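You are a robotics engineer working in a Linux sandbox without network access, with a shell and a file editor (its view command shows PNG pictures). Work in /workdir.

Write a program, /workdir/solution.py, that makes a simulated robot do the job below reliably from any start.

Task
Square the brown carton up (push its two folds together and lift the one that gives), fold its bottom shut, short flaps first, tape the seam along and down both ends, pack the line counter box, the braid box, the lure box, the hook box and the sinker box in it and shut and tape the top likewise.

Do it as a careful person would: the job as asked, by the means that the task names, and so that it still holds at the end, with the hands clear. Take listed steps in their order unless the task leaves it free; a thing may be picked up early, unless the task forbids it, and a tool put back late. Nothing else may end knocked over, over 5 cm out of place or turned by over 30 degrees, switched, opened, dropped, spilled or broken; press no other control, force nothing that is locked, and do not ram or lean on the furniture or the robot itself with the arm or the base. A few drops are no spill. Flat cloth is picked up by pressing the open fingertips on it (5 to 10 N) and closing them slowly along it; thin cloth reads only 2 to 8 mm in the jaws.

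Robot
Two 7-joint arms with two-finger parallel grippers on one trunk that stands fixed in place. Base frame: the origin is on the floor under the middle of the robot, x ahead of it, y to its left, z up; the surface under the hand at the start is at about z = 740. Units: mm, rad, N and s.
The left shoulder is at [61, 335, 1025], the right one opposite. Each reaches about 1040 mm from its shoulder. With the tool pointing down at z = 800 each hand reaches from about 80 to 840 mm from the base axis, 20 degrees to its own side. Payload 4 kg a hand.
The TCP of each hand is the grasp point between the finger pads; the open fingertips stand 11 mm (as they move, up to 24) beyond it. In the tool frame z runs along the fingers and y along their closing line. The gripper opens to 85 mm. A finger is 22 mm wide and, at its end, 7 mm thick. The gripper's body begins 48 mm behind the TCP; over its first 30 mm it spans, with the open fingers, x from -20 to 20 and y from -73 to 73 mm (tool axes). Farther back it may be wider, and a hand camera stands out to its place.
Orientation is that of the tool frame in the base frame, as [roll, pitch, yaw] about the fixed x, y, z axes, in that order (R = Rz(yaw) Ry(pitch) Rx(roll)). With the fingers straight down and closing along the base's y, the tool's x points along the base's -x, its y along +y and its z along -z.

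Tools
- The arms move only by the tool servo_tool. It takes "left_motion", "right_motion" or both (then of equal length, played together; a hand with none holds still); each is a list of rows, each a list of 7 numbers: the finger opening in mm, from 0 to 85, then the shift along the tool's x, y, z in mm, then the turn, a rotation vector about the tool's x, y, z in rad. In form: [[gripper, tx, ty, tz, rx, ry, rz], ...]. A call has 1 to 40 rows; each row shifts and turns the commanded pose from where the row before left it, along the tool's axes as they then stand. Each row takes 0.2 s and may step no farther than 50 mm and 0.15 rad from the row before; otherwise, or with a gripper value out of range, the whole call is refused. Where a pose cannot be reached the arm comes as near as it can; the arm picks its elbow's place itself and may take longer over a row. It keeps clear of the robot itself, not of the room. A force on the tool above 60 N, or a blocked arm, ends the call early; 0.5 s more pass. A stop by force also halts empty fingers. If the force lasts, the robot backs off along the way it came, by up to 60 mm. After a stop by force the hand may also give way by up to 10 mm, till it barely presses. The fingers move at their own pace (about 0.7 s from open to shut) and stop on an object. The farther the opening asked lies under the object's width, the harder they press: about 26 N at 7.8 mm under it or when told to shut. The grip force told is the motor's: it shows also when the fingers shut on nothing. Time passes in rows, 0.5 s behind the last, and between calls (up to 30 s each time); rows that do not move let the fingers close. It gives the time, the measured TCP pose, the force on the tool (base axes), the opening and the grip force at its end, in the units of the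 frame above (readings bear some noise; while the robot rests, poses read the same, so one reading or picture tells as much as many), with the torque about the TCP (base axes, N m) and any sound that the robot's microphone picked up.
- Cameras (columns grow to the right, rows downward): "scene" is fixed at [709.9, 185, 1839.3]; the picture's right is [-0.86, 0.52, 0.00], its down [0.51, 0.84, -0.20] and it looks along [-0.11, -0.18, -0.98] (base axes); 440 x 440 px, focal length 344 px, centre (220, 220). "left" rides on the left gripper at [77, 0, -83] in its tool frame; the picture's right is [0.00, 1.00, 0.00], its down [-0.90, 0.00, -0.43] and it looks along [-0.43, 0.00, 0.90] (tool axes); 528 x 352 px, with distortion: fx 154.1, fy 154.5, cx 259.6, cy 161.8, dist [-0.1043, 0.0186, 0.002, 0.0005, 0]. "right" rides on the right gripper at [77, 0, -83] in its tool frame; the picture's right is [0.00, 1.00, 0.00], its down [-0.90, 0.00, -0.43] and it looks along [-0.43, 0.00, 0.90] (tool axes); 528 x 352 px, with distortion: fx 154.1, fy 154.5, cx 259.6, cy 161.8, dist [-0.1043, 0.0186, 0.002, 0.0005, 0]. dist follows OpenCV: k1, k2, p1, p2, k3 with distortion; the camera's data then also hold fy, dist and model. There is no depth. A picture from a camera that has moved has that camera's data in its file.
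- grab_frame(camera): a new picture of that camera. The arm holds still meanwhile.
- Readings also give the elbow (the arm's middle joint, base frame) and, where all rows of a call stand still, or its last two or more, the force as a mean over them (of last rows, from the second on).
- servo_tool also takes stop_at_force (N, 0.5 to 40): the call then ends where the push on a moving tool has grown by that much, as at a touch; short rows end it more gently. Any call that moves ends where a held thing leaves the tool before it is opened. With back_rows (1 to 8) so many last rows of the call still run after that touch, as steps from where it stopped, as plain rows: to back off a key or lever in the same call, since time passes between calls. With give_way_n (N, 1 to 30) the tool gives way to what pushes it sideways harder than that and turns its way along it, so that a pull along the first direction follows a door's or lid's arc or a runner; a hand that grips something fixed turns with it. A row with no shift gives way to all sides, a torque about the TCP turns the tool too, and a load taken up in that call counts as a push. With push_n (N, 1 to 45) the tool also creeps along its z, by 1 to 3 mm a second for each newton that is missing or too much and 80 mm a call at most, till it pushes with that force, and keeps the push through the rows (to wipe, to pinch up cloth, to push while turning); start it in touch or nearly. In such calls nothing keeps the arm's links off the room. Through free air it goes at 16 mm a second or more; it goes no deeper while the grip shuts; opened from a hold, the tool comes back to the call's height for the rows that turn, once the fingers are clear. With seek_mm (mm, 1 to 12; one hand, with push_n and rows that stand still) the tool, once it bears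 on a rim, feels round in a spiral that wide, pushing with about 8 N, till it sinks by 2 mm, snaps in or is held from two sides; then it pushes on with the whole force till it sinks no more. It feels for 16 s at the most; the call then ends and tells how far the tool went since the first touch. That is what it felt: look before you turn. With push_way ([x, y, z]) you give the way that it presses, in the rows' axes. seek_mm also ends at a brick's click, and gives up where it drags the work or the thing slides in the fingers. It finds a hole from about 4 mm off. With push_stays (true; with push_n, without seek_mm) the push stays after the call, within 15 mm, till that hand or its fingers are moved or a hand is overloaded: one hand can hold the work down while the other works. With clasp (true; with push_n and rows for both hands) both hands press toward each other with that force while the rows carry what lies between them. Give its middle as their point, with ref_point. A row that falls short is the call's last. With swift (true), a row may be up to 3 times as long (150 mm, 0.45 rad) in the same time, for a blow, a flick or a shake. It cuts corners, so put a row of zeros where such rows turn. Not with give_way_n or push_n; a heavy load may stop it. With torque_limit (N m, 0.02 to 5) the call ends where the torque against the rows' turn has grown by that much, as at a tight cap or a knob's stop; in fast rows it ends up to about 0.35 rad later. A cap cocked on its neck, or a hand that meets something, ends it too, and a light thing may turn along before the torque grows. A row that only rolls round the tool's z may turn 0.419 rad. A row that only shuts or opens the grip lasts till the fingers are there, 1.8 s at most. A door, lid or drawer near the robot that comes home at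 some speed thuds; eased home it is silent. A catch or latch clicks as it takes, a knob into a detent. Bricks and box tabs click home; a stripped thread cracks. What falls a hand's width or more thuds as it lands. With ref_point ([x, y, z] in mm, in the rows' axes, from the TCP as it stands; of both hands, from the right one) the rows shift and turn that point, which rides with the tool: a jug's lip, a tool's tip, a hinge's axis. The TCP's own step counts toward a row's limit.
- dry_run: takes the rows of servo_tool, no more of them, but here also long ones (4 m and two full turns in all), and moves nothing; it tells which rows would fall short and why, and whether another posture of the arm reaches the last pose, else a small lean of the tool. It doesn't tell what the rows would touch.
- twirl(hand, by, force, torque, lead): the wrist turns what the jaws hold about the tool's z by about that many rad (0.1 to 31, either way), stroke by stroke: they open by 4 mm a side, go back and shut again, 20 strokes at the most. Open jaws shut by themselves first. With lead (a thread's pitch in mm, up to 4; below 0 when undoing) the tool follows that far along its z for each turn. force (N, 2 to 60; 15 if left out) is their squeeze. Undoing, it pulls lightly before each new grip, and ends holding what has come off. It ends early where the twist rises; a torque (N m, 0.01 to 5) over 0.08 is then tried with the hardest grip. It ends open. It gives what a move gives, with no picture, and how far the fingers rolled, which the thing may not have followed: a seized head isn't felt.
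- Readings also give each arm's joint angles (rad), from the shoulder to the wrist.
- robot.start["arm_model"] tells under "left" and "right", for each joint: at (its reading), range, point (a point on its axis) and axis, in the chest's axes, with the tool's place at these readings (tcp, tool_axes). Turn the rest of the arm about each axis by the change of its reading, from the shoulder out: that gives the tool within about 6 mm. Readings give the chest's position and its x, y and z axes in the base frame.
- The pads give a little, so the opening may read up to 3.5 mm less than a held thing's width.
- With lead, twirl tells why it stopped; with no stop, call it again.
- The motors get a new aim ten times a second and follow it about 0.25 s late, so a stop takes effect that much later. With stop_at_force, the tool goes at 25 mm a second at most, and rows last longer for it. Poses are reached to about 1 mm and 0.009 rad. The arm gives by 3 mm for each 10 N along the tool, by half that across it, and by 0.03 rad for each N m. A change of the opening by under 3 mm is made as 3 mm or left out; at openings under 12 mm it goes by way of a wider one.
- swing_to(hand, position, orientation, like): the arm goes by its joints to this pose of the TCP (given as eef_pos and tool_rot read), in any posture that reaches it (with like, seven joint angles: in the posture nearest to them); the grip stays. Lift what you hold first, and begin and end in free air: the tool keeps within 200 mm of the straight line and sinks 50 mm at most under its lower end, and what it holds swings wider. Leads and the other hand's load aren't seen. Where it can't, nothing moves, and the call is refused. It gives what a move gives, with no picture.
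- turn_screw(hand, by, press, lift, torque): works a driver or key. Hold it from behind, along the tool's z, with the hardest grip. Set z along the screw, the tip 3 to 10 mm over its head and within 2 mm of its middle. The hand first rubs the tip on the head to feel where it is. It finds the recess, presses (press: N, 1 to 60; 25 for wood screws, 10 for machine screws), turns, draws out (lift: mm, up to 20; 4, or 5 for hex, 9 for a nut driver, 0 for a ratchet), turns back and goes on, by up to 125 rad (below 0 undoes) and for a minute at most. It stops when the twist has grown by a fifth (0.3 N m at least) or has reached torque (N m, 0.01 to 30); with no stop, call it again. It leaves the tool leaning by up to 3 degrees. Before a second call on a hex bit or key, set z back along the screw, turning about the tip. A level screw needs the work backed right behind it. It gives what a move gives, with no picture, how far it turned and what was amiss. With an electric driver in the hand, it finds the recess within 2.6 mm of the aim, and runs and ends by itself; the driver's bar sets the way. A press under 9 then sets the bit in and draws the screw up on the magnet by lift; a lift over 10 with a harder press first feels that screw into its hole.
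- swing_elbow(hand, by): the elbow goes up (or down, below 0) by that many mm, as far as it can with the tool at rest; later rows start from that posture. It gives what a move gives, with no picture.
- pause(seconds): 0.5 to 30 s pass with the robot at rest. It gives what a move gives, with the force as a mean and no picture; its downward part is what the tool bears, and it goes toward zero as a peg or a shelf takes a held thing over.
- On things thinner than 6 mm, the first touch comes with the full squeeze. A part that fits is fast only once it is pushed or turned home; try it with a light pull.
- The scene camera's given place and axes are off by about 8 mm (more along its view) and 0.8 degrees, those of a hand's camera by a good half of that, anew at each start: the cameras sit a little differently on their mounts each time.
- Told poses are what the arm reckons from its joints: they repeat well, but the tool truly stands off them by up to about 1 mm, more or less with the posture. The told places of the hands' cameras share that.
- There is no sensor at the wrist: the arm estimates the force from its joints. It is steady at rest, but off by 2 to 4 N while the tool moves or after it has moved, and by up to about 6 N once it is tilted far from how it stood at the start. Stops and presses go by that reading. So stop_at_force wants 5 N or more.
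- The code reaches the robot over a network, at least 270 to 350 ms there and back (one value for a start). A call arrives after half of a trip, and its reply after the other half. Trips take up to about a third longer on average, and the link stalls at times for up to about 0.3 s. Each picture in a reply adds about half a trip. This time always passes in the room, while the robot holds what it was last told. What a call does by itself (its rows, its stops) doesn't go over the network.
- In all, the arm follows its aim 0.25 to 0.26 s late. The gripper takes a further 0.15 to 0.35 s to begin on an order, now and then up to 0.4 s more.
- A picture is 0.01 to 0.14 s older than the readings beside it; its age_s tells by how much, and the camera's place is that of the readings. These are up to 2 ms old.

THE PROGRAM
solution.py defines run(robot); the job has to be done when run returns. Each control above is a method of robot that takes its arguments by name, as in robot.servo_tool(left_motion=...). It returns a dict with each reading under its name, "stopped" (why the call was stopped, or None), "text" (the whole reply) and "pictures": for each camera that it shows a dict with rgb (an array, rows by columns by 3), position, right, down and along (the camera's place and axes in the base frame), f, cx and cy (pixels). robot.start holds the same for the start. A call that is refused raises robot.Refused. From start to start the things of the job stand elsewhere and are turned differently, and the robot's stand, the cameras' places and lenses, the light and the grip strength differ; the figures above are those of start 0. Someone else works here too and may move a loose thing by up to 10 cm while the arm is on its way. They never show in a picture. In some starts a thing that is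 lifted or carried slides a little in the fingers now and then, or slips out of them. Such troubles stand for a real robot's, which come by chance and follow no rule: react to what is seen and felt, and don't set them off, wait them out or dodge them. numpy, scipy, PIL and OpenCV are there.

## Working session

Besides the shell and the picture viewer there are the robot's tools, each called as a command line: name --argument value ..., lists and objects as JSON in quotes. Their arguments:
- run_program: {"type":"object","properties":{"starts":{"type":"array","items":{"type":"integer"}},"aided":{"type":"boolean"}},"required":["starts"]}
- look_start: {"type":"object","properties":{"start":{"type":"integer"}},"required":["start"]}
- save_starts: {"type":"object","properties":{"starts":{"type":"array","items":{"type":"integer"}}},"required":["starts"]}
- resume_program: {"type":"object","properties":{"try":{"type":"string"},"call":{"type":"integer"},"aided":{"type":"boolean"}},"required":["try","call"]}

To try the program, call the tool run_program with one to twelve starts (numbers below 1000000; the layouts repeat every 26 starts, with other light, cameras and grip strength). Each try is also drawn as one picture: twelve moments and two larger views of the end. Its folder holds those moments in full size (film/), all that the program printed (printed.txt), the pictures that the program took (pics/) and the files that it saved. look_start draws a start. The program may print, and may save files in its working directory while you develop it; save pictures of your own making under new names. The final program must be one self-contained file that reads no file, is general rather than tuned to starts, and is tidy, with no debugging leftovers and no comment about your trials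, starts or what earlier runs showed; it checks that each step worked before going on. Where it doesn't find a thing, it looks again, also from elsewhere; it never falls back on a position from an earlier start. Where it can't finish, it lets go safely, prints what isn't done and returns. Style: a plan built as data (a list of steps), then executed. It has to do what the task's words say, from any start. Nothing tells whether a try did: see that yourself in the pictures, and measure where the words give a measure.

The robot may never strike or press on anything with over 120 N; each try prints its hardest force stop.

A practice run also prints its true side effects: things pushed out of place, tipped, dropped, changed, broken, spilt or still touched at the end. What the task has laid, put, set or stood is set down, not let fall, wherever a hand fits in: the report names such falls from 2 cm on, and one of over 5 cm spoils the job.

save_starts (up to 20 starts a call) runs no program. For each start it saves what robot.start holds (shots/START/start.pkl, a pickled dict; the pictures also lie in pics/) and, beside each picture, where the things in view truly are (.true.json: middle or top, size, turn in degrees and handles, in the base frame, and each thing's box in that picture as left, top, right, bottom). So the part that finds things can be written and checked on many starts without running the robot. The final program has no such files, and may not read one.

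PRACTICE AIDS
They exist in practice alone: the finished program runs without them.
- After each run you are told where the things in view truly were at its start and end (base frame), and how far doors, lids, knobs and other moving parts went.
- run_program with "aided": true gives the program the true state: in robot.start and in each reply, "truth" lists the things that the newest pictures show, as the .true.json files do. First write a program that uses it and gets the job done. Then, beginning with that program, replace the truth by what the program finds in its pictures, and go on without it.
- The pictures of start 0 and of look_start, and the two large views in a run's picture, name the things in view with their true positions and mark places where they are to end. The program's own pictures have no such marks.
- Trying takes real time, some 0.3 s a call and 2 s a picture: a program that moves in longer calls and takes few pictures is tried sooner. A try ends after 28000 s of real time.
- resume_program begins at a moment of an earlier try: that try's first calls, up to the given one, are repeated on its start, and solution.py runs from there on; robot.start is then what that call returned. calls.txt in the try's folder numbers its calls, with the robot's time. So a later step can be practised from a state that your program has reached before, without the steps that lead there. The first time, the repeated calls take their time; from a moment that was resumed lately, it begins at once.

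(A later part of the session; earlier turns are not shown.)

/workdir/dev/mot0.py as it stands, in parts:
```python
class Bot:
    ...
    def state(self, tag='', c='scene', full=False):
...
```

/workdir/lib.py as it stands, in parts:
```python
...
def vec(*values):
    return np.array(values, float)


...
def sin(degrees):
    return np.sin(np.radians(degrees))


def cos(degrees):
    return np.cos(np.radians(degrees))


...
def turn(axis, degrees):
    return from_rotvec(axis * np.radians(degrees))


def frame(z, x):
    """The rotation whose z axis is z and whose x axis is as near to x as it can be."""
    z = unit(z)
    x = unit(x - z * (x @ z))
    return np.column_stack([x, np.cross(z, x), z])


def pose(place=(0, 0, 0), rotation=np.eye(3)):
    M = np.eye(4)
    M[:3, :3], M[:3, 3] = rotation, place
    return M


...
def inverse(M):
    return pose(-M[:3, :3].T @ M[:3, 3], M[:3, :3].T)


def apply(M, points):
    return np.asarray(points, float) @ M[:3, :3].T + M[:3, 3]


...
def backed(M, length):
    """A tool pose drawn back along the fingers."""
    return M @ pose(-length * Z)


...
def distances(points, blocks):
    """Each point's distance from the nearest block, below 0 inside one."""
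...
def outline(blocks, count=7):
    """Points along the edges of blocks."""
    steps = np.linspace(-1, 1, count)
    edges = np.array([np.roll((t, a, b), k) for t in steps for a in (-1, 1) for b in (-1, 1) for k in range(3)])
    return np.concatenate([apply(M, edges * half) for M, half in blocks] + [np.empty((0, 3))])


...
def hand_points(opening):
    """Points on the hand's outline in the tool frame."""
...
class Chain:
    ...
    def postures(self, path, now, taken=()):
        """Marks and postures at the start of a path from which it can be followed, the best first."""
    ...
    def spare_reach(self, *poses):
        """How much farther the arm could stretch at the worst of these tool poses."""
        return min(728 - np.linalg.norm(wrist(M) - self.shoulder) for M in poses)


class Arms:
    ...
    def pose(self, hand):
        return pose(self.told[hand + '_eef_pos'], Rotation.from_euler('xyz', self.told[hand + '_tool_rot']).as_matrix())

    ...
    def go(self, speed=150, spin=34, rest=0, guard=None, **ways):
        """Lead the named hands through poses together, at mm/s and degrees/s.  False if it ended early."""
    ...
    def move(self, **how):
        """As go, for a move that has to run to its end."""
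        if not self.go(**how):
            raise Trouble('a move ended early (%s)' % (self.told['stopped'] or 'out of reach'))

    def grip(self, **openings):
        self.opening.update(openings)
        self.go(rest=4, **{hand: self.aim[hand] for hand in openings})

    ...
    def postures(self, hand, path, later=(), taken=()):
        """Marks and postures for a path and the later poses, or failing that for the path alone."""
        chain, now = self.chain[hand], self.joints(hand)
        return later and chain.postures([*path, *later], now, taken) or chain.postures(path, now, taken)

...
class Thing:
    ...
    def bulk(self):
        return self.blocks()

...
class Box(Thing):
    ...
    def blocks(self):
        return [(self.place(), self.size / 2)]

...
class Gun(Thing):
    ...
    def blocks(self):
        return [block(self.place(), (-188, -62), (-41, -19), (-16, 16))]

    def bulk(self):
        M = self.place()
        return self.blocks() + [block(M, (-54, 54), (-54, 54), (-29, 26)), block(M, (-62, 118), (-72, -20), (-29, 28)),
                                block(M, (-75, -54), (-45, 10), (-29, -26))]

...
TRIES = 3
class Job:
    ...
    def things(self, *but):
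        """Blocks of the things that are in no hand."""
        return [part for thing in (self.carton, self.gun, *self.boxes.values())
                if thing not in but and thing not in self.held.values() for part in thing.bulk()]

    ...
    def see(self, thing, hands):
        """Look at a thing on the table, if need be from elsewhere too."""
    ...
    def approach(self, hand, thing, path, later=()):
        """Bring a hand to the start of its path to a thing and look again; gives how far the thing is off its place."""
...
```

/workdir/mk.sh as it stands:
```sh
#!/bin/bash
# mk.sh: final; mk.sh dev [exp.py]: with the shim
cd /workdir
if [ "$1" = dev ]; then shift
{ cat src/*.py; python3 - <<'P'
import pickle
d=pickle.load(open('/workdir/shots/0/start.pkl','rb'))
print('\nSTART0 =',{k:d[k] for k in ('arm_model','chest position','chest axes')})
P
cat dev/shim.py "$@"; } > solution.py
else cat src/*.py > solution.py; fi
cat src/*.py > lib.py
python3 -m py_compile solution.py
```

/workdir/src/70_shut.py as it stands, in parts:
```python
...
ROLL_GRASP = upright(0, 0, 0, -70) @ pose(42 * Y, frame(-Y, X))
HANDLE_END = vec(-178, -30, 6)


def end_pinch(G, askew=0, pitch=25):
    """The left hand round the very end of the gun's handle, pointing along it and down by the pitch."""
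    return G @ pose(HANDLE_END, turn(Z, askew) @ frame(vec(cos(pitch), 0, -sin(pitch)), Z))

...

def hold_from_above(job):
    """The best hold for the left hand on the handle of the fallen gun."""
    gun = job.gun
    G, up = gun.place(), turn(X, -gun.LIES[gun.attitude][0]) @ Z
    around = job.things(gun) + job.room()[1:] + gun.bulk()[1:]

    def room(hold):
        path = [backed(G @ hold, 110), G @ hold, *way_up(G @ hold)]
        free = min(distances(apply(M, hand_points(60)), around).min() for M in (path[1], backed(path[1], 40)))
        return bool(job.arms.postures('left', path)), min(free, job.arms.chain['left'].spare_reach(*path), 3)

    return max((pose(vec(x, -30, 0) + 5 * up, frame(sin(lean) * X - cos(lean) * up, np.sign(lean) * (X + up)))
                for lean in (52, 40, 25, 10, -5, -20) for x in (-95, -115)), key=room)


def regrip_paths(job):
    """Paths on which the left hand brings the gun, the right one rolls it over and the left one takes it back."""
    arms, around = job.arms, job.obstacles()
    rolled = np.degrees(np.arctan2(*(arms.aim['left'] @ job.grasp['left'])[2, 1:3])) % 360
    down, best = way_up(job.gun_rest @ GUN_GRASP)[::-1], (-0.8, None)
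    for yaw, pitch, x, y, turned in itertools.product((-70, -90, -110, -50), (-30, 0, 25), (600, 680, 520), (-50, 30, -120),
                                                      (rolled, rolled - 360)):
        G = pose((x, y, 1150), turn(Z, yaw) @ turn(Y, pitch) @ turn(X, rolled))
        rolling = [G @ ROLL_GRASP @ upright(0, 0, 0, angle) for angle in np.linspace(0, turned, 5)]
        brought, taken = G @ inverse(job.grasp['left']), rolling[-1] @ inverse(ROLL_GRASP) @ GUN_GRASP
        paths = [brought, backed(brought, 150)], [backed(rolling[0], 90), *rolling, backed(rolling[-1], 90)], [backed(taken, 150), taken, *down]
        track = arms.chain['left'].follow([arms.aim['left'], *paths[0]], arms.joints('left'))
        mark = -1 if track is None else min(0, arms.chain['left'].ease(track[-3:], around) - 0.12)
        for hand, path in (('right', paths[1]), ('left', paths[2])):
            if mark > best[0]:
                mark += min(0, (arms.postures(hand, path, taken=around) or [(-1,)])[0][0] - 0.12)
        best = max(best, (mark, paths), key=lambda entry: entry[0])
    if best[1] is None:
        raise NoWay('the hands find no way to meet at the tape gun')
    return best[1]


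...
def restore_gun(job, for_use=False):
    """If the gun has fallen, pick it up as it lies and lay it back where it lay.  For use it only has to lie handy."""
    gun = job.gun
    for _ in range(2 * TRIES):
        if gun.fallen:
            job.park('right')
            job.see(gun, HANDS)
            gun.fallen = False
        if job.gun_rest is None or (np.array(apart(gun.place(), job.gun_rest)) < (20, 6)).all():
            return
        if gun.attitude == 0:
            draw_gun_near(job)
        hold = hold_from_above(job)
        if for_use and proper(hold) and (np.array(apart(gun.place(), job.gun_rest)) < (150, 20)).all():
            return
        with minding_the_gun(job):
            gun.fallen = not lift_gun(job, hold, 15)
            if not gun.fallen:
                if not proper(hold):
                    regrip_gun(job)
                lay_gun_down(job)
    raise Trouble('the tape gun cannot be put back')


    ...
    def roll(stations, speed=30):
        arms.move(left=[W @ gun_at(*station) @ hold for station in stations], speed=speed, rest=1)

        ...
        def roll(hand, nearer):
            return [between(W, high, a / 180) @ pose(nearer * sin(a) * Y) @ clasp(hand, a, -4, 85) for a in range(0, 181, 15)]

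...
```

```bash
cd /workdir && python - <<'E'
p='src/70_shut.py'; s=open(p).read()
a=s.index("def hold_from_above(job):"); b=s.index("def regrip_paths(job):")
s=s[:a]+'''def hold_from_above(job, spots, way):
    """The left hand's best hold on one of these spots of the fallen gun: what it spares in room and reach, hold and opening."""
    arms, gun = job.arms, job.gun
    G, up = gun.place(), turn(X, -gun.LIES[gun.attitude][0]) @ Z
    around, holds = job.things(gun) + job.room()[1:] + gun.bulk()[1:], []
    for lean, (place, above, opening) in itertools.product((52, 40, 25, 10, -5, -20), spots):
        hold = pose(place + above * up, frame(sin(lean) * X - cos(lean) * up, np.sign(lean) * (X + up)))
        path = [backed(G @ hold, back) for back in (110, 40, 0)]
        free = min(distances(apply(M, hand_points(opening)), around).min() for M in path)
        spare = min(free, arms.chain['left'].spare_reach(*path, *way(path[-1])), 3)
        holds.append((spare, hold, opening, path + way(path[-1])))
    holds.sort(key=lambda entry: -entry[0])
    return next((entry[:3] for entry in holds if arms.postures('left', entry[3])), (-np.inf, *holds[0][1:3]))


def drag_gun_clear(job):
    """Slide the fallen gun to where there is room round its handle, by the handle's end or by the upright roll."""
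    arms, gun, chain = job.arms, job.gun, job.arms.chain['left']
    spots = LIFTING_SPOTS + DRAGGING_SPOTS + [ROLL_SPOT] * (gun.attitude not in (0, 2))
    _, hold, opening = hold_from_above(job, spots, lambda grasp: [])
    G, around = gun.place(), job.things(gun) + job.room()[2:]
    whole, handle = outline(gun.bulk(), 4), outline(gun.blocks(), 4)

    def mark(shift):
        closer = min(distances(whole + share * shift, around).min() for share in (0.2, 0.6, 1))
        lacks = [closer - min(distances(whole, around).min(), 15), chain.spare_reach(pose(shift) @ G @ hold) - 25,
                 -apply(inverse(job.edge), G[:3, 3] + shift)[1] - 100]
        return min(distances(handle + shift, around).min(), 75) + 3 * np.minimum(lacks, 0).sum()

    shift = pose(max((length * vec(cos(a), sin(a), 0) for length in (40, 70, 100) for a in range(0, 360, 15)), key=mark))
    arms.opening['left'] = opening
    if job.approach('left', gun, [backed(G @ hold, 110), G @ hold, shift @ G @ hold, backed(shift @ G @ hold, 110)]) > 15:
        return
    grasp = gun.place() @ hold
    if arms.go(left=[backed(grasp, 80), grasp], speed=60, guard=15):
        arms.grip(left=0)
        arms.go(left=shift @ grasp, speed=25, guard=20)
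        gun.state[:2] += (arms.aim['left'] - grasp)[:2, 3]
        arms.grip(left=opening)
    arms.move(left=backed(arms.aim['left'], 110))
    job.see(gun, ['left'])


'''+s[b:]
s=s.replace('''        hold = hold_from_above(job)
        if for_use''','''        spare, hold, _ = hold_from_above(job, LIFTING_SPOTS, way_up)
        if spare < -2 * attempt:
            drag_gun_clear(job)
            continue
        if for_use''')
s=s.replace('''    gun = job.gun
    for _ in range(2 * TRIES):
        if gun.fallen:''','''    gun = job.gun
    for attempt in range(3 * TRIES):
        if gun.fallen:''')
s=s.replace('''HANDLE_END = vec(-178, -30, 6)
''','''HANDLE_END = vec(-178, -30, 6)
# Where the jaws can take the fallen gun: a place in it, how far above that, and their opening.
LIFTING_SPOTS = [(vec(x, -30, 0), 5, 60) for x in (-95, -115)]
DRAGGING_SPOTS = [(vec(x, -30, 0), 5, 46) for x in (-90, -145, -178)]
ROLL_SPOT = vec(0, 0, 0), 28, 85
''')
open(p,'w').write(s)
E
./mk.sh dev; (TIGHT=55 timeout 560 python t_drop.py 1 14 7 > v/d1.txt 2>&1 &) ; TIGHT=55 timeout 540 python t_drop.py 2 14 7 > v/d2.txt 2>&1; sleep 20; cat v/d1.txt v/d2.txt | grep -v '^ ' | sed 's/marks.*\] TROUBLE/ T/; s/car \[[^]]*\]//' | cut -c1-190
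```

```text
12 att 2 [794. 192. -47.]  sw 9 21s lift_gun l hand-thing -3;
20 att 1 [ 747.  198. -100.]  [obst 88 other 377 load 99  T the left arm finds no way to [ 520.  -33. 1071.] in ['restore_gun:1868', 'regrip_gun:1828', 'travel:80'] sw 1 19s drag_gun_clear l
24 att 3 [770.  99. -33.]  sw 5 34s drag_gun_clear l hand-thing -27;
13 att 3 [811.  87. -19.]  sw 5 35s drag_gun_clear l hand-thing -7;
14 att 1 [665. 263. -73.]  sw 3 26s
12 att 3 [810. 193. -37.]  sw 3 11s lift_gun l hand-thing -7; pass_gun l arm-thing -37;
4 att 0 [738. 266. -81.]  sw 0 1s
8 att 0 [684. 273. -64.]  sw 1 27s
2 att 0 [819. 169. -22.]  sw 1 16s lift_gun l hand-thing -5;
16 att 3 [765. 177. -61.]  sw 3 29s lay_gun_down l arm-thing -3; let_go l arm-thing -3;
21 att 1 [856. 161. -31.]  sw 5 22s lift_gun l hand-thing -8; lift_gun l table 0;
15 att 2 [791. 210. -25.]  sw 2 15s lift_gun l hand-thing -4;
11 att 1 [749. 160. -68.]  sw 1 32s drag_gun_clear l table -5;
17 att 3 [794. 273. -95.]  [obst 74 other 782 load 99  T the left arm finds no way to [799. 328. 870.] in ['restore_gun:1860', 'drag_gun_clear:1776', 'approach:1124', 'travel:80'] sw 0 14s
0 att 0 [775. 211. -32.]  sw 2 20s lift_gun l hand-thing -4;
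16 att 0 [716. 201. -52.]  sw 1 2s lay_gun_down l arm-thing -4; let_go l arm-thing -4;
17 att 3 [757. 264. -76.]  sw 1 8s
9 att 0 [650. 292. -50.]  sw 0 2s
1 att 0 [727. 212. -68.]  sw 4 20s
3 att 2 [628. 226. -52.]  sw 2 28s
9 att 0 [669. 216. -50.]  sw 9 3s drag_gun_clear l hand-thing -7;
1 att 3 [749. 209. -67.]  sw 1 22s
19 att 0 [753. 317. -77.]  sw 0 1s
6 att 2 [768. 249. -23.]  sw 2 14s lift_gun l hand-thing -5;
```

```bash
cd /workdir && ls && ls src bak && wc -l src/* && cat mk.sh && diff -r src bak/src_0103i | head -200
```

```text
__pycache__
all.sh
an.py
bak
build.sh
climb.py
crops.py
dbg.py
dbg3.py
dev
dill_hook.py
drift.py
ed.py
ends.py
fake.py
fin.py
g1.py
hub.py
ins.py
layouts.pkl
lg.sh
lib.py
lk.py
ls_pics.py
mk.sh
mont.py
old_solution.py
pics
plotl.py
res.py
res2.py
runs
rv.py
sheet.py
shots
slides.py
solution.py
src
start0
t_233.py
t_233b.py
t_541.py
t_att.py
t_back.py
t_box.py
t_car.py
t_col.py
t_dark.py
t_dark2.py
t_drop.py
t_edge.py
t_far.py
t_find.py
t_fl.py
t_flat.py
t_g.py
t_grasp.py
t_gun.py
t_held.py
t_in.py
t_lab.py
t_lines.py
t_meet.py
t_moved.py
t_patch.py
t_round.py
t_see.py
t_slid.py
t_slid2.py
t_slide.py
t_spot.py
t_sw.py
t_tape.py
tools.py
v
v.png
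v1.png
z.py
bak:
solution_079.py
solution_080.py
solution_086.py
src_0102a
src_0102b
src_0102c
src_0102d
src_0102e
src_0103a
src_0103b
src_0103c
src_0103d
src_0103e
src_0103f
src_0103g
src_0103h
src_0103i

src:
10_geometry.py
20_arms.py
30_things.py
40_sight.py
50_job.py
60_square.py
70_shut.py
80_pack.py
90_plan.py
   143 src/10_geometry.py
   365 src/20_arms.py
   177 src/30_things.py
   298 src/40_sight.py
   281 src/50_job.py
   203 src/60_square.py
   568 src/70_shut.py
   272 src/80_pack.py
    68 src/90_plan.py
  2375 total
#!/bin/bash
# mk.sh: final; mk.sh dev [exp.py]: with the shim
cd /workdir
if [ "$1" = dev ]; then shift
{ cat src/*.py; python3 - <<'P'
import pickle
d=pickle.load(open('/workdir/shots/0/start.pkl','rb'))
print('\nSTART0 =',{k:d[k] for k in ('arm_model','chest position','chest axes')})
P
cat dev/shim.py "$@"; } > solution.py
else cat src/*.py > solution.py; fi
cat src/*.py > lib.py
python3 -m py_compile solution.py
diff -r src/70_shut.py bak/src_0103i/70_shut.py
141,144d140
< # Where the jaws can take the fallen gun: a place in it, how far above that, and their opening.
< LIFTING_SPOTS = [(vec(x, -30, 0), 5, 60) for x in (-95, -115)]
< DRAGGING_SPOTS = [(vec(x, -30, 0), 5, 46) for x in (-90, -145, -178)]
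< ROLL_SPOT = vec(0, 0, 0), 28, 85
278,280c274,276
< def hold_from_above(job, spots, way):
<     """The left hand's best hold on one of these spots of the fallen gun: what it spares in room and reach, hold and opening."""
<     arms, gun = job.arms, job.gun
---
> def hold_from_above(job):
>     """The best hold for the left hand on the handle of the fallen gun."""
>     gun = job.gun
282,318c278,286
<     around, holds = job.things(gun) + job.room()[1:] + gun.bulk()[1:], []
<     for lean, (place, above, opening) in itertools.product((52, 40, 25, 10, -5, -20), spots):
<         hold = pose(place + above * up, frame(sin(lean) * X - cos(lean) * up, np.sign(lean) * (X + up)))
<         path = [backed(G @ hold, back) for back in (110, 40, 0)]
<         free = min(distances(apply(M, hand_points(opening)), around).min() for M in path)
<         spare = min(free, arms.chain['left'].spare_reach(*path, *way(path[-1])), 3)
<         holds.append((spare, hold, opening, path + way(path[-1])))
<     holds.sort(key=lambda entry: -entry[0])
<     return next((entry[:3] for entry in holds if arms.postures('left', entry[3])), (-np.inf, *holds[0][1:3]))
< 
< 
< def drag_gun_clear(job):
<     """Slide the fallen gun to where there is room round its handle, by the handle's end or by the upright roll."""
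<     arms, gun, chain = job.arms, job.gun, job.arms.chain['left']
<     spots = LIFTING_SPOTS + DRAGGING_SPOTS + [ROLL_SPOT] * (gun.attitude not in (0, 2))
<     _, hold, opening = hold_from_above(job, spots, lambda grasp: [])
<     G, around = gun.place(), job.things(gun) + job.room()[2:]
<     whole, handle = outline(gun.bulk(), 4), outline(gun.blocks(), 4)
< 
<     def mark(shift):
<         closer = min(distances(whole + share * shift, around).min() for share in (0.2, 0.6, 1))
<         lacks = [closer - min(distances(whole, around).min(), 15), chain.spare_reach(pose(shift) @ G @ hold) - 25,
<                  -apply(inverse(job.edge), G[:3, 3] + shift)[1] - 100]
<         return min(distances(handle + shift, around).min(), 75) + 3 * np.minimum(lacks, 0).sum()
< 
<     shift = pose(max((length * vec(cos(a), sin(a), 0) for length in (40, 70, 100) for a in range(0, 360, 15)), key=mark))
<     arms.opening['left'] = opening
<     if job.approach('left', gun, [backed(G @ hold, 110), G @ hold, shift @ G @ hold, backed(shift @ G @ hold, 110)]) > 15:
<         return
<     grasp = gun.place() @ hold
<     if arms.go(left=[backed(grasp, 80), grasp], speed=60, guard=15):
<         arms.grip(left=0)
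<         arms.go(left=shift @ grasp, speed=25, guard=20)
<         gun.state[:2] += (arms.aim['left'] - grasp)[:2, 3]
<         arms.grip(left=opening)
<     arms.move(left=backed(arms.aim['left'], 110))
<     job.see(gun, ['left'])
---
>     around = job.things(gun) + job.room()[1:] + gun.bulk()[1:]
> 
>     def room(hold):
>         path = [backed(G @ hold, 110), G @ hold, *way_up(G @ hold)]
>         free = min(distances(apply(M, hand_points(60)), around).min() for M in (path[1], backed(path[1], 40)))
>         return bool(job.arms.postures('left', path)), min(free, job.arms.chain['left'].spare_reach(*path), 3)
> 
>     return max((pose(vec(x, -30, 0) + 5 * up, frame(sin(lean) * X - cos(lean) * up, np.sign(lean) * (X + up)))
>                 for lean in (52, 40, 25, 10, -5, -20) for x in (-95, -115)), key=room)
382c350
<     for attempt in range(3 * TRIES):
---
>     for _ in range(2 * TRIES):
391,394c359
<         spare, hold, _ = hold_from_above(job, LIFTING_SPOTS, way_up)
<         if spare < -2 * attempt:
<             drag_gun_clear(job)
<             continue
---
>         hold = hold_from_above(job)
```

```bash
cd /workdir && cp -r src bak/src_0103j && cat src/70_shut.py
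```

```text
# ---------------------------------------------------------------- folding the flaps
# Poses are in the standing carton's frame: x along the seam to the robot's left, y towards the robot.

def on_flap(out, folded, along_flap):
    """A place on the outer face of the flap on this side, and that face's normal."""
    hinge = 112 * out + 47 * Z if abs(out[0]) > 0.5 else 77 * out + 51 * Z
    normal = cos(folded) * out + sin(folded) * Z
    return hinge + along_flap * (cos(folded) * Z - sin(folded) * out) + 2 * normal, normal


def short_finger(hand, folded, off=0):
    out, lean = SIDE[hand] * X, np.interp(folded, (0, 90, 135), (40, 25, 15))
    place, normal = on_flap(out, folded, 60)
    return hand_on(place + off * normal, normal, frame(-sin(lean) * out - cos(lean) * Z, out))


def near_flap_finger(folded, off=0):
    """The right hand bears on the flap's edge at first: a level push would slide the light carton away."""
    R = turn(Y, -25) @ turn(X, -25) @ frame(-Z, -Y)
    if folded < 60:
        return hand_at(on_flap(Y, folded, Carton.FLAP)[0] - 55 * X, R, (0, 0, tip(0) + off))
    place, normal = on_flap(Y, folded, 64)
    return hand_on(place + off * normal - 55 * X, normal, R)


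def far_flap_finger(folded, off=0, lean=0):
    place, normal = on_flap(-Y, folded, 60)
    return hand_on(place + off * normal - 10 * X, normal, turn(X, -lean) @ frame(-sin(35) * X - cos(35) * Z, X))


def on_short_flaps(off, lean):
    """The open left hand by the far wall, with a fingertip on each short flap."""
    return hand_at(vec(0, -45, 30), turn(X, -lean) @ turn(Y, 6) @ frame(-Z, -Y), (0, 0, tip(85) + off))


def bar(x, z, y):
    """The shut right hand, nearly level, with its fingers across the seam."""
    return hand_at(vec(x, y, z), frame(-cos(14) * Y - sin(14) * Z, Z), (-11, 0, 24))


def closing_works():
    return [('left', [short_finger('left', 0, 20), short_finger('left', 60), on_short_flaps(112, 10),
                      raised(far_flap_finger(0, 15, 10), 30), gun_at(-160, 0, 88) @ GUN_GRASP, gun_at(160, 0, 50) @ GUN_GRASP]),
            ('right', [short_finger('right', 0, 20), short_finger('right', 120), near_flap_finger(0, 15),
                       near_flap_finger(90), bar(40, 120, -40), bar(-60, 75, 110)])]


def farthest_fold(job, side, blocks):
    """How far a short flap can be bent into the carton before it meets these blocks."""
    x, _, z = apply(inverse(job.carton.middle()), outline(blocks, 25)).T
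    inward, down = 112 - side * x, 43 - z
    return np.min(90 + np.degrees(np.arctan2(down, inward)), where=np.hypot(inward, down) < Carton.FLAP + 3, initial=135)


def fold_short_flaps(job):
    """Bend both short flaps well past the level, so that they spring back to near it."""
    arms, carton = job.arms, job.carton
    arms.opening.update(left=0, right=0)
    W = job.see_carton()
    overbent = {hand: farthest_fold(job, SIDE[hand], job.contents()) for hand in HANDS}
    for _ in range(2 * TRIES):
        first = {'left': carton.flaps[0], 'right': carton.flaps[2]}
        if sin(carton.flaps[::2]).mean() > 0.9:
            return

        def stroke(hand):
            return [W @ short_finger(hand, folded) for folded in np.linspace(first[hand], overbent[hand], 12)]

        job.bring_both({hand: [W @ short_finger(hand, first[hand], 25)] + stroke(hand) for hand in HANDS})
        before, W = W, job.see_carton()
        if max(apart(before, W)) > 12:
            continue
        arms.move(**{hand: stroke(hand) for hand in HANDS}, speed=40)
        arms.wait(20)
        arms.move(**{hand: [W @ short_finger(hand, folded, 3) for folded in (overbent[hand] - 12, 95, 80)]
                     + [W @ raised(short_finger(hand, 70, 3), 85)] for hand in HANDS}, speed=60)
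        carton.flaps[::2] = 78
        W = job.see_carton({7: (-8, 96), 9: (-8, 96)})
    raise Trouble('the short flaps do not stay down')


def fold_long_flaps(job):
    """Fold both long flaps and keep them shut for a while, so that they stay half shut.

    The short flaps stand up a little and would bar the first long one, so the left hand holds them down meanwhile.
    """
    arms, carton = job.arms, job.carton
    W = job.see_carton()
    for _ in range(2 * TRIES):
        near, far = carton.flaps[1::2]
        if min(near, far) > 46:
            return
        lean = job.least_lean('left', lambda lean: [W @ on_short_flaps(112, lean)], (0, 4, 7, 10))
        hold = far < 20

        def near_stroke():
            return [W @ near_flap_finger(folded) for folded in np.linspace(near, 97, 12)]

        arms.opening.update(left=85, right=0)
        if hold:
            arms.travel('left', [W @ on_short_flaps(off, lean) for off in (112, 0)])
        arms.travel('right', [W @ near_flap_finger(near, 25)] + near_stroke())
        before, W = W, job.see_carton()
        if max(apart(before, W)) > 12:
            continue
        if hold:
            gap = pose(Carton.FLAP * (sin(carton.flaps[2]) - sin(carton.flaps[0])) / 2 * X)
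            arms.move(left=[W @ gap @ on_short_flaps(off, lean) for off in (70, 45)] + [W @ on_short_flaps(0, lean)],
                      speed=50, rest=1)
        arms.move(right=near_stroke(), speed=30, rest=1)
        if hold:
            arms.move(left=W @ on_short_flaps(112, lean))
        carton.flaps[:3] = 90
        W = job.see_carton({8: (-8, 92)})
        if carton.flaps[1] < 70:
            arms.move(right=raised(arms.aim['right'], 100))
            carton.flaps[1] = 30
            W = job.see_carton({8: (-8, 92)}, HANDS)
            continue
        lean = job.least_lean('left', lambda lean: [W @ raised(far_flap_finger(0, 15, lean), 30)], (0, 5, 10, 15))
        stroke = [W @ far_flap_finger(far, 12, lean)] + [W @ far_flap_finger(a, 0, lean) for a in np.linspace(far, 93, 9)]
        arms.opening['left'] = 0
        arms.travel('left', [raised(stroke[0], 40)] + stroke)
        arms.move(right=raised(arms.aim['right'], -7), speed=20)      # pins the carton to the table
        arms.move(left=stroke, speed=30)
        arms.wait(45)
        arms.move(left=[W @ far_flap_finger(a, 3, lean) for a in (80, 65, 50, 38)] + [W @ raised(far_flap_finger(38, 3, lean), 50)],
                  right=[W @ near_flap_finger(a, 5) for a in (80, 65, 50, 38)] + [W @ near_flap_finger(38, 50)], speed=50)
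        carton.flaps[:] = 87, 50, 87, 50
        W = job.see_carton({8: (-8, 92), 10: (-8, 92)})
    raise Trouble('the long flaps do not fold')


# ---------------------------------------------------------------- the tape gun

GUN_GRASP = pose((-95, -30, 5), frame(vec(sin(52), 0, -cos(52)), Z))
ROLL_GRASP = upright(0, 0, 0, -70) @ pose(42 * Y, frame(-Y, X))
HANDLE_END = vec(-178, -30, 6)
# Where the jaws can take the fallen gun: a place in it, how far above that, and their opening.
LIFTING_SPOTS = [(vec(x, -30, 0), 5, 60) for x in (-95, -115)]
DRAGGING_SPOTS = [(vec(x, -30, 0), 5, 46) for x in (-90, -145, -178)]
ROLL_SPOT = vec(0, 0, 0), 28, 85


def end_pinch(G, askew=0, pitch=25):
    """The left hand round the very end of the gun's handle, pointing along it and down by the pitch."""
    return G @ pose(HANDLE_END, turn(Z, askew) @ frame(vec(cos(pitch), 0, -sin(pitch)), Z))


def shove_gun(job, plan):
    """Slide the gun on the table by the end of its handle.

    From the gun's pose, plan gives how far to swivel it about its roll and how far then to pull it.
    """
    arms = job.arms
    arms.opening['left'] = 60
    for _ in range(TRIES):
        G = job.gun.place()
        swivel, pull = plan(G)
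        turned = G @ upright(0, 0, 0, swivel)
        goal = turned @ pose((-pull, 0, 0))
        pitch = job.least_lean('left', lambda pitch: [end_pinch(G, swivel, pitch), end_pinch(goal, 0, pitch)], (49, 41, 33, 25), 12)
        arc = [end_pinch(G @ upright(0, 0, 0, a), swivel - a, pitch) for a in np.linspace(0, swivel, 5)]
        pulled = end_pinch(goal, 0, pitch)
        if job.approach('left', job.gun, [arc[0] @ pose((12, 0, -65))] + arc + [pulled, pulled @ pose((12, 0, -65))]) < 6:
            break
    else:
        raise Trouble('the tape gun does not lie still')
    arms.move(left=arc[0], speed=60)
    arms.opening['left'] = 42
    arms.move(left=arc, speed=25)
    arms.grip(left=0)
    if arms.width('left') > 15:
        arms.go(left=pulled, speed=40, rest=1)
        job.gun.put(goal)
    arms.grip(left=60)
    arms.move(left=arms.aim['left'] @ pose((12, 0, -65)), speed=60)
    job.see(job.gun, ['left'])


def draw_gun_near(job):
    """Swivel and pull the gun no farther than it takes for the left hand to reach round its handle."""
    chain = job.arms.chain['left']

    def plan(G):
        turned = (yaw_of(G) - yaw_of(job.gun_home) + 180) % 360 - 180
        least = next((a for a in range(0, 30, 2) if chain.spare_reach(end_pinch(G, a)) > 5), 30)
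        ways = [(a, pull) for a in range(least, int(max(least, 21 - turned)) + 1) for pull in range(0, 200, 5)]
        return max(ways, key=lambda way: 9 * min(10, chain.spare_reach(
            G @ upright(0, 0, 0, way[0]) @ pose((-way[1], 0, 0)) @ GUN_GRASP)) - way[0] - way[1])

    for _ in range(TRIES):
        if chain.spare_reach(job.gun.place() @ GUN_GRASP) > 3:
            return
        shove_gun(job, plan)
    if chain.spare_reach(job.gun.place() @ GUN_GRASP) < 0:
        raise Trouble('the tape gun is out of reach')


def push_gun_home(job):
    def plan(G):
        return 0, -apply(inverse(G), job.gun_home[:3, 3])[0]

    for _ in range(TRIES):
        if abs(plan(job.gun.place())[1]) < 22:
            return
        shove_gun(job, plan)
    raise Trouble('the tape gun is not back in its place')


def gun_at(x, z, pitch):
    """The gun with its roller's axle at (x, z) over the seam and its handle raised by this angle."""
    nose, back = -cos(pitch) * X - sin(pitch) * Z, cos(pitch) * Z - sin(pitch) * X
    return pose((x, 0, z), np.column_stack([nose, back, Y])) @ pose(-Gun.ROLLER)


def way_up(grasp):
    """The gun's way off the table: first nearer, for the stretched arm can hardly lift it."""
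    back = -grasp[:3, 2] * (1, 1, 0) / sin(52)
    return [pose(nearer * back + height * Z) @ grasp for nearer, height in ((3, 8), (60, 22), (100, 150))]


def lift_gun(job, hold, guard, later=()):
    """Lift the gun by this hold on its handle; False if it was not where it had been seen or the jaws did not get it."""
    arms, gun = job.arms, job.gun
    grasp = gun.place() @ hold
    arms.opening['left'] = 60
    off = job.approach('left', gun, [backed(grasp, 110), grasp, *way_up(grasp)], later)
    grasp = gun.place() @ hold
    if off > 15 or arms.chain['left'].spare_reach(grasp) < 0:
        return False
    arms.move(left=backed(grasp, 55))
    if arms.go(left=grasp, speed=60, rest=1, guard=guard):
        arms.grip(left=0)
        if abs(arms.width('left') - np.abs(hold[:3, 1]) @ (0, 22, 32)) < 3.5:
            if job.gun_rest is None:
                job.gun_rest = gun.place()
            gun.hold(arms.pose('left') @ inverse(hold))
            job.pick('left', gun)
            arms.move(left=way_up(grasp), speed=45)
            return True
        arms.grip(left=60)
    arms.move(left=backed(grasp, 110))
    return False


def take_gun(job, way):
    """Take the gun by its handle and bring it to the start of a way.  If it slides in the fingers, it is taken anew."""
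    for attempt in range(2 * TRIES):
        draw_gun_near(job)
        if lift_gun(job, GUN_GRASP, None, way):
            job.arms.travel('left', way)
            slide = job.slide('left')
            if np.abs(slide).max() < 8 if slide is not None else attempt > 0:
                return
            lay_gun_down(job)
    raise Trouble('the tape gun cannot be taken')


def proper(hold):
    return max(apart(hold, GUN_GRASP)) < 1


def lay_gun_down(job):
    arms = job.arms
    rest = job.gun_rest @ inverse(job.grasp['left'])
    arms.travel('left', [*way_up(rest)[::-1], rest])
    rest = job.gun_rest @ inverse(job.present_grasp('left'))
    arms.move(left=way_up(rest)[1::-1], speed=60)
    arms.go(left=raised(rest, -1), speed=25, rest=1, guard=12)
    job.let_go('left', 60, job.gun_rest)
    arms.move(left=backed(arms.aim['left'], 110))
    job.see(job.gun, ['left'])


def hold_from_above(job, spots, way):
    """The left hand's best hold on one of these spots of the fallen gun: what it spares in room and reach, hold and opening."""
    arms, gun = job.arms, job.gun
    G, up = gun.place(), turn(X, -gun.LIES[gun.attitude][0]) @ Z
    around, holds = job.things(gun) + job.room()[1:] + gun.bulk()[1:], []
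    for lean, (place, above, opening) in itertools.product((52, 40, 25, 10, -5, -20), spots):
        hold = pose(place + above * up, frame(sin(lean) * X - cos(lean) * up, np.sign(lean) * (X + up)))
        path = [backed(G @ hold, back) for back in (110, 40, 0)]
        free = min(distances(apply(M, hand_points(opening)), around).min() for M in path)
        spare = min(free, arms.chain['left'].spare_reach(*path, *way(path[-1])), 3)
        holds.append((spare, hold, opening, path + way(path[-1])))
    holds.sort(key=lambda entry: -entry[0])
    return next((entry[:3] for entry in holds if arms.postures('left', entry[3])), (-np.inf, *holds[0][1:3]))


def drag_gun_clear(job):
    """Slide the fallen gun to where there is room round its handle, by the handle's end or by the upright roll."""
    arms, gun, chain = job.arms, job.gun, job.arms.chain['left']
    spots = LIFTING_SPOTS + DRAGGING_SPOTS + [ROLL_SPOT] * (gun.attitude not in (0, 2))
    _, hold, opening = hold_from_above(job, spots, lambda grasp: [])
    G, around = gun.place(), job.things(gun) + job.room()[2:]
    whole, handle = outline(gun.bulk(), 4), outline(gun.blocks(), 4)

    def mark(shift):
        closer = min(distances(whole + share * shift, around).min() for share in (0.2, 0.6, 1))
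        lacks = [closer - min(distances(whole, around).min(), 15), chain.spare_reach(pose(shift) @ G @ hold) - 25,
                 -apply(inverse(job.edge), G[:3, 3] + shift)[1] - 100]
        return min(distances(handle + shift, around).min(), 75) + 3 * np.minimum(lacks, 0).sum()

    shift = pose(max((length * vec(cos(a), sin(a), 0) for length in (40, 70, 100) for a in range(0, 360, 15)), key=mark))
    arms.opening['left'] = opening
    if job.approach('left', gun, [backed(G @ hold, 110), G @ hold, shift @ G @ hold, backed(shift @ G @ hold, 110)]) > 15:
        return
    grasp = gun.place() @ hold
    if arms.go(left=[backed(grasp, 80), grasp], speed=60, guard=15):
        arms.grip(left=0)
        arms.go(left=shift @ grasp, speed=25, guard=20)
        gun.state[:2] += (arms.aim['left'] - grasp)[:2, 3]
        arms.grip(left=opening)
    arms.move(left=backed(arms.aim['left'], 110))
    job.see(gun, ['left'])


def regrip_paths(job):
    """Paths on which the left hand brings the gun, the right one rolls it over and the left one takes it back."""
    arms, around = job.arms, job.obstacles()
    rolled = np.degrees(np.arctan2(*(arms.aim['left'] @ job.grasp['left'])[2, 1:3])) % 360
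    down, best = way_up(job.gun_rest @ GUN_GRASP)[::-1], (-0.8, None)
    for yaw, pitch, x, y, turned in itertools.product((-70, -90, -110, -50), (-30, 0, 25), (600, 680, 520), (-50, 30, -120),
                                                      (rolled, rolled - 360)):
        G = pose((x, y, 1150), turn(Z, yaw) @ turn(Y, pitch) @ turn(X, rolled))
        rolling = [G @ ROLL_GRASP @ upright(0, 0, 0, angle) for angle in np.linspace(0, turned, 5)]
        brought, taken = G @ inverse(job.grasp['left']), rolling[-1] @ inverse(ROLL_GRASP) @ GUN_GRASP
        paths = [brought, backed(brought, 150)], [backed(rolling[0], 90), *rolling, backed(rolling[-1], 90)], [backed(taken, 150), taken, *down]
        track = arms.chain['left'].follow([arms.aim['left'], *paths[0]], arms.joints('left'))
        mark = -1 if track is None else min(0, arms.chain['left'].ease(track[-3:], around) - 0.12)
        for hand, path in (('right', paths[1]), ('left', paths[2])):
            if mark > best[0]:
                mark += min(0, (arms.postures(hand, path, taken=around) or [(-1,)])[0][0] - 0.12)
        best = max(best, (mark, paths), key=lambda entry: entry[0])
    if best[1] is None:
        raise NoWay('the hands find no way to meet at the tape gun')
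    return best[1]


def pass_gun(job, hand, path, grasp):
    """Let this hand take the gun out of the other one."""
    arms, giver, G = job.arms, OTHER[hand], path[1] @ inverse(grasp)
    arms.opening[hand] = 85
    arms.travel(hand, path)
    arms.move(**{hand: path[1]}, speed=25, rest=1, guard=15)
    arms.grip(**{hand: 0})
    if arms.width(hand) < 19:
        raise Trouble('the %s hand does not get the tape gun' % hand)
    job.let_go(giver, 85, G)
    job.gun.hold(arms.pose(hand) @ inverse(grasp))
    job.pick(hand, job.gun)
    arms.move(**{giver: backed(arms.aim[giver], 90 if giver == 'right' else 150)}, speed=25, guard=15)


def regrip_gun(job):
    """Change any hold of the left hand on the gun for the proper grasp."""
    bringing, rolling, taking = regrip_paths(job)
    job.arms.travel('left', bringing)
    pass_gun(job, 'right', rolling, ROLL_GRASP)
    job.arms.move(right=rolling[2:-1], spin=25)
    pass_gun(job, 'left', taking, GUN_GRASP)
    job.park('right')


@contextlib.contextmanager
def minding_the_gun(job):
    """End some work where the gun slips out of the hand, and take note of its fall."""
    try:
        yield
    except Lost:
        for hand in list(job.held):
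            job.let_go(hand, 60, job.under(hand, Gun.HEIGHT))
        job.gun.fallen = True


def restore_gun(job, for_use=False):
    """If the gun has fallen, pick it up as it lies and lay it back where it lay.  For use it only has to lie handy."""
    gun = job.gun
    for attempt in range(3 * TRIES):
        if gun.fallen:
            job.park('right')
            job.see(gun, HANDS)
            gun.fallen = False
        if job.gun_rest is None or (np.array(apart(gun.place(), job.gun_rest)) < (20, 6)).all():
            return
        if gun.attitude == 0:
            draw_gun_near(job)
        spare, hold, _ = hold_from_above(job, LIFTING_SPOTS, way_up)
        if spare < -2 * attempt:
            drag_gun_clear(job)
            continue
        if for_use and proper(hold) and (np.array(apart(gun.place(), job.gun_rest)) < (150, 20)).all():
            return
        with minding_the_gun(job):
            gun.fallen = not lift_gun(job, hold, 15)
            if not gun.fallen:
                if not proper(hold):
                    regrip_gun(job)
                lay_gun_down(job)
    raise Trouble('the tape gun cannot be put back')


# Where the roller's axle is aimed (x, z) and the handle's pitch.  The aim lies a little inside the carton,
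# and the springs of arm and grip turn that into the roller's pressure.
UP_THE_NEAR_END = [(-135, -6, 88), (-115, -6, 88), (-115, 48, 88)]
OVER_THE_NEAR_EDGE = [(-118, 62, 88), (-116, 74, 88), (-102, 74, 88)]
ONTO_THE_FLAPS = [(-90, 62, 88), (-70, 59, 88)]
ALONG_THE_SEAM = [(0, 59, 65), (80, 59, 40)]
TO_THE_FAR_EDGE = [(110, 60, 35), (122, 59, 33)]
OVER_THE_FAR_EDGE = [(x, 53, 31) for x in (129, 134, 140)]
DOWN_THE_FAR_END = [(125, 45, 30), (113, 42, 30), (113, 0, 30), (115, 0, 40)]
CUTTING = [(115, 0, pitch) for pitch in (47, 52, 56, 60)]
AWAY = [(140, 0, 56), (170, 40, 56)]
ROLLER_PRESS, ROLLER_SPRING = 11, 2      # N, and N per mm along the gun


def hold_flaps(job):
    """Press the long flaps down with the right hand, its fingertips just past the far flap's edge."""
    arms, carton = job.arms, job.carton
    arms.opening['right'] = 0
    for _ in range(TRIES):
        W = job.see_carton({8: (30, 92), 10: (30, 92)}, ['left'])
        y = max(on_flap(-Y, carton.flaps[3], Carton.FLAP)[0][1] - 6, -27)
        above, pressing = W @ bar(40, 75 + Carton.FLAP * cos(min(carton.flaps[1::2])), y), W @ bar(40, 44, y)
        arms.travel('right', [above, pressing, W @ bar(40, 75, 110), W @ bar(-60, 75, 110), W @ bar(-60, 45, -2)],
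                    others=[W @ gun_at(x, z, 88) @ GUN_GRASP for x, z in ((-165, 30), (-115, -5), (-70, 60))])
        arms.move(right=pressing, speed=40, rest=1)
        carton.flaps[:] = 88
        W = job.see_carton({10: (30, 92)})
        if carton.flaps[3] > 80:
            return W
        arms.move(right=above, speed=60)
    raise Trouble('the flaps cannot be held shut')


def run_tape(job):
    """With the gun in hand, lay one strip up the near end, along the seam and down the far end, and cut it."""
    arms, W = job.arms, job.see_carton()
    hold, unloaded = inverse(job.present_grasp('left')), arms.force('left')

    def push(axis):
        return (arms.force('left') - unloaded) @ W[:3, :3] @ axis

    def roll(stations, speed=30):
        arms.move(left=[W @ gun_at(*station) @ hold for station in stations], speed=speed, rest=1)

    def roll_until(stations, done):
        for station in stations:
            roll([station])
            if done():
                return

    roll(UP_THE_NEAR_END)
    for lift in (0, 6, 12):      # one flap stands up a little under the sloping fingers, and its end may stop the roller
        roll([(x, z + lift, pitch) for x, z, pitch in OVER_THE_NEAR_EDGE] + ONTO_THE_FLAPS)
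        if push(-X) < max(8, push(Z) / 2):
            break
    else:
        raise Trouble('the roller does not get onto the flaps')
    hold = pose(np.clip((ROLLER_PRESS - push(Z)) / ROLLER_SPRING, -6, 6) * X) @ hold
    roll(ONTO_THE_FLAPS[-1:])
    arms.move(right=[raised(arms.aim['right'], 25), W @ bar(40, 75, 110)])
    roll(ALONG_THE_SEAM, 45)
    arms.move(right=[W @ bar(-60, 75, 110), W @ bar(-60, 70, -2)])
    arms.move(right=W @ bar(-60, 44, -2), speed=20, rest=1)
    before, W, on_top = W, job.see_carton(), push(Z)
    if max(apart(before, W)) > 25:
        raise Trouble('the carton has shifted under the tape gun')
    roll(TO_THE_FAR_EDGE)
    roll_until(OVER_THE_FAR_EDGE, lambda: push(Z) < on_top - 3)
    roll(DOWN_THE_FAR_END)
    roll_until(CUTTING, lambda: arms.heard('snap'))
    roll(AWAY, 60)


def tape_shows(view, W, strip, beside):
    """How much the colour along a strip on the carton differs from that on both sides of it."""
    colours = [np.log(np.median(sample(view.rgb, view.pixels(apply(W, strip + k * beside))), axis=0) + 10)
               for k in (0, -1, 1)]
    return min(np.linalg.norm(colours[0] - other) for other in colours[1:])


def taped(job):
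    """Whether tape is seen down both ends and along the seam."""
    W = job.carton.middle()
    for hand in HANDS:
        eyes = [vec(SIDE[hand] * (300 - k / 2), 30 + k, 190 + k / 2) for k in (0, 40, 80, 120)]
        job.arms.travel(hand, [job.arms.roomy(hand, [W @ camera_at(eye, vec(SIDE[hand] * 100, 0, 20)) for eye in eyes])])
    W, marks = job.see_carton(), []
    for hand, view in zip(HANDS, job.take(*HANDS)):
        down = np.array([(SIDE[hand] * 114, y, z) for y in range(-12, 13, 4) for z in range(12, 26, 3)])
        top = np.array([(SIDE[hand] * x, y, 54) for y in (-15, -10, 10, 15) for x in range(10, 80, 8)])
        marks += [tape_shows(view, W, strip, 48 * Y) for strip in (down, top)]
    return min(marks) > 0.05


def tape_seam(job):
    arms, strips = job.arms, 0
    for _ in range(2 * TRIES):
        restore_gun(job, for_use=True)
        W = hold_flaps(job)
        way = [W @ gun_at(*station) @ GUN_GRASP for station in [(-165, 30, 88)] + UP_THE_NEAR_END + OVER_THE_NEAR_EDGE
               + ONTO_THE_FLAPS + ALONG_THE_SEAM + DOWN_THE_FAR_END + CUTTING + AWAY]
        with minding_the_gun(job):
            take_gun(job, way)
            strips += 1
            run_tape(job)
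            lay_gun_down(job)
        arms.move(right=[raised(arms.aim['right'], 30), W @ bar(0, 130, 100)])
        if strips:
            restore_gun(job)
            if taped(job):
                return
            job.park('right')
        if strips == TRIES:
            break
    raise Trouble('the tape does not show all along')


# ---------------------------------------------------------------- turning the carton over

def clasp(hand, rolled, off, lifted):
    """The open hand with its fingertips at an end wall, while the carton is rolled about its seam."""
    end, pitch = SIDE[hand] * X, 30 - rolled * 65 / 180
    return raised(pose(rotation=turn(X, rolled)) @ hand_on((114 + off) * end, end, frame(-cos(pitch) * end - sin(pitch) * Z, -Z), 85), lifted)


def clasping_works(rolled):
    """With the carton turned a little to the left, as folding its long flaps tends to leave it."""
    return [(hand, [upright(0, 0, 0, 5 * (rolled == 0)) @ clasp(hand, rolled, *place) for place in ((40, 15), (0, 85))])
            for hand in HANDS]


def turn_over(job):
    """Clasp the carton by its ends, roll it half a turn and set it down on its taped bottom."""
    arms, carton = job.arms, job.carton
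    if carton.state[2] < ON_LEGS - 30:
        return
    packing = [('left', [pose((x, 15, 180), turn(X, 7) @ DOWN) for x in (-26, 40)]),
               ('right', [pose((-48, -20, 180), turn(X, -16) @ DOWN)])]
    goal = job.best_spot(ON_BOTTOM + 1, packing + closing_works() + clasping_works(180), 40)
    arms.opening.update(left=85, right=85)
    W = carton.middle()
    for _ in range(TRIES):
        W = upright(*W[:3, 3], yaw_of(W))
        high = raised(goal, W[2, 3] - goal[2, 3])

        def roll(hand, nearer):
            return [between(W, high, a / 180) @ pose(nearer * sin(a) * Y) @ clasp(hand, a, -4, 85) for a in range(0, 181, 15)]

        nearer = max(job.least_lean(hand, lambda nearer: roll(hand, nearer), (0, 25, 50, 75), 15) for hand in HANDS)
        ways = {hand: roll(hand, nearer) + [goal @ clasp(hand, 180, -4, 20)] for hand in HANDS}
        job.bring_both({hand: [W @ clasp(hand, 0, 40, 15), W @ clasp(hand, 0, 0, 0)] + ways[hand] for hand in HANDS})
        before, W = W, job.see_carton()
        if max(apart(before, W)) < 8:
            break
    arms.move(**{hand: W @ clasp(hand, 0, 8, 0) for hand in HANDS}, speed=80)
    arms.move(**{hand: W @ clasp(hand, 0, -4, 0) for hand in HANDS}, speed=15, rest=1)
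    arms.move(**{hand: W @ clasp(hand, 0, -4, 40) for hand in HANDS}, speed=60)
    arms.move(**ways, speed=80, spin=28)
    arms.move(**{hand: goal @ clasp(hand, 180, -4, 0) for hand in HANDS}, speed=25, rest=2)
    arms.move(**{hand: [goal @ clasp(hand, 180, 15, 0), goal @ clasp(hand, 180, 40, 70)] for hand in HANDS}, speed=80)
    carton.put(raised(goal, -1))
    carton.state[6:] = [180 - carton.angle] + [0] * 4 + [90] * 4
    job.see_carton(hands=HANDS)
```

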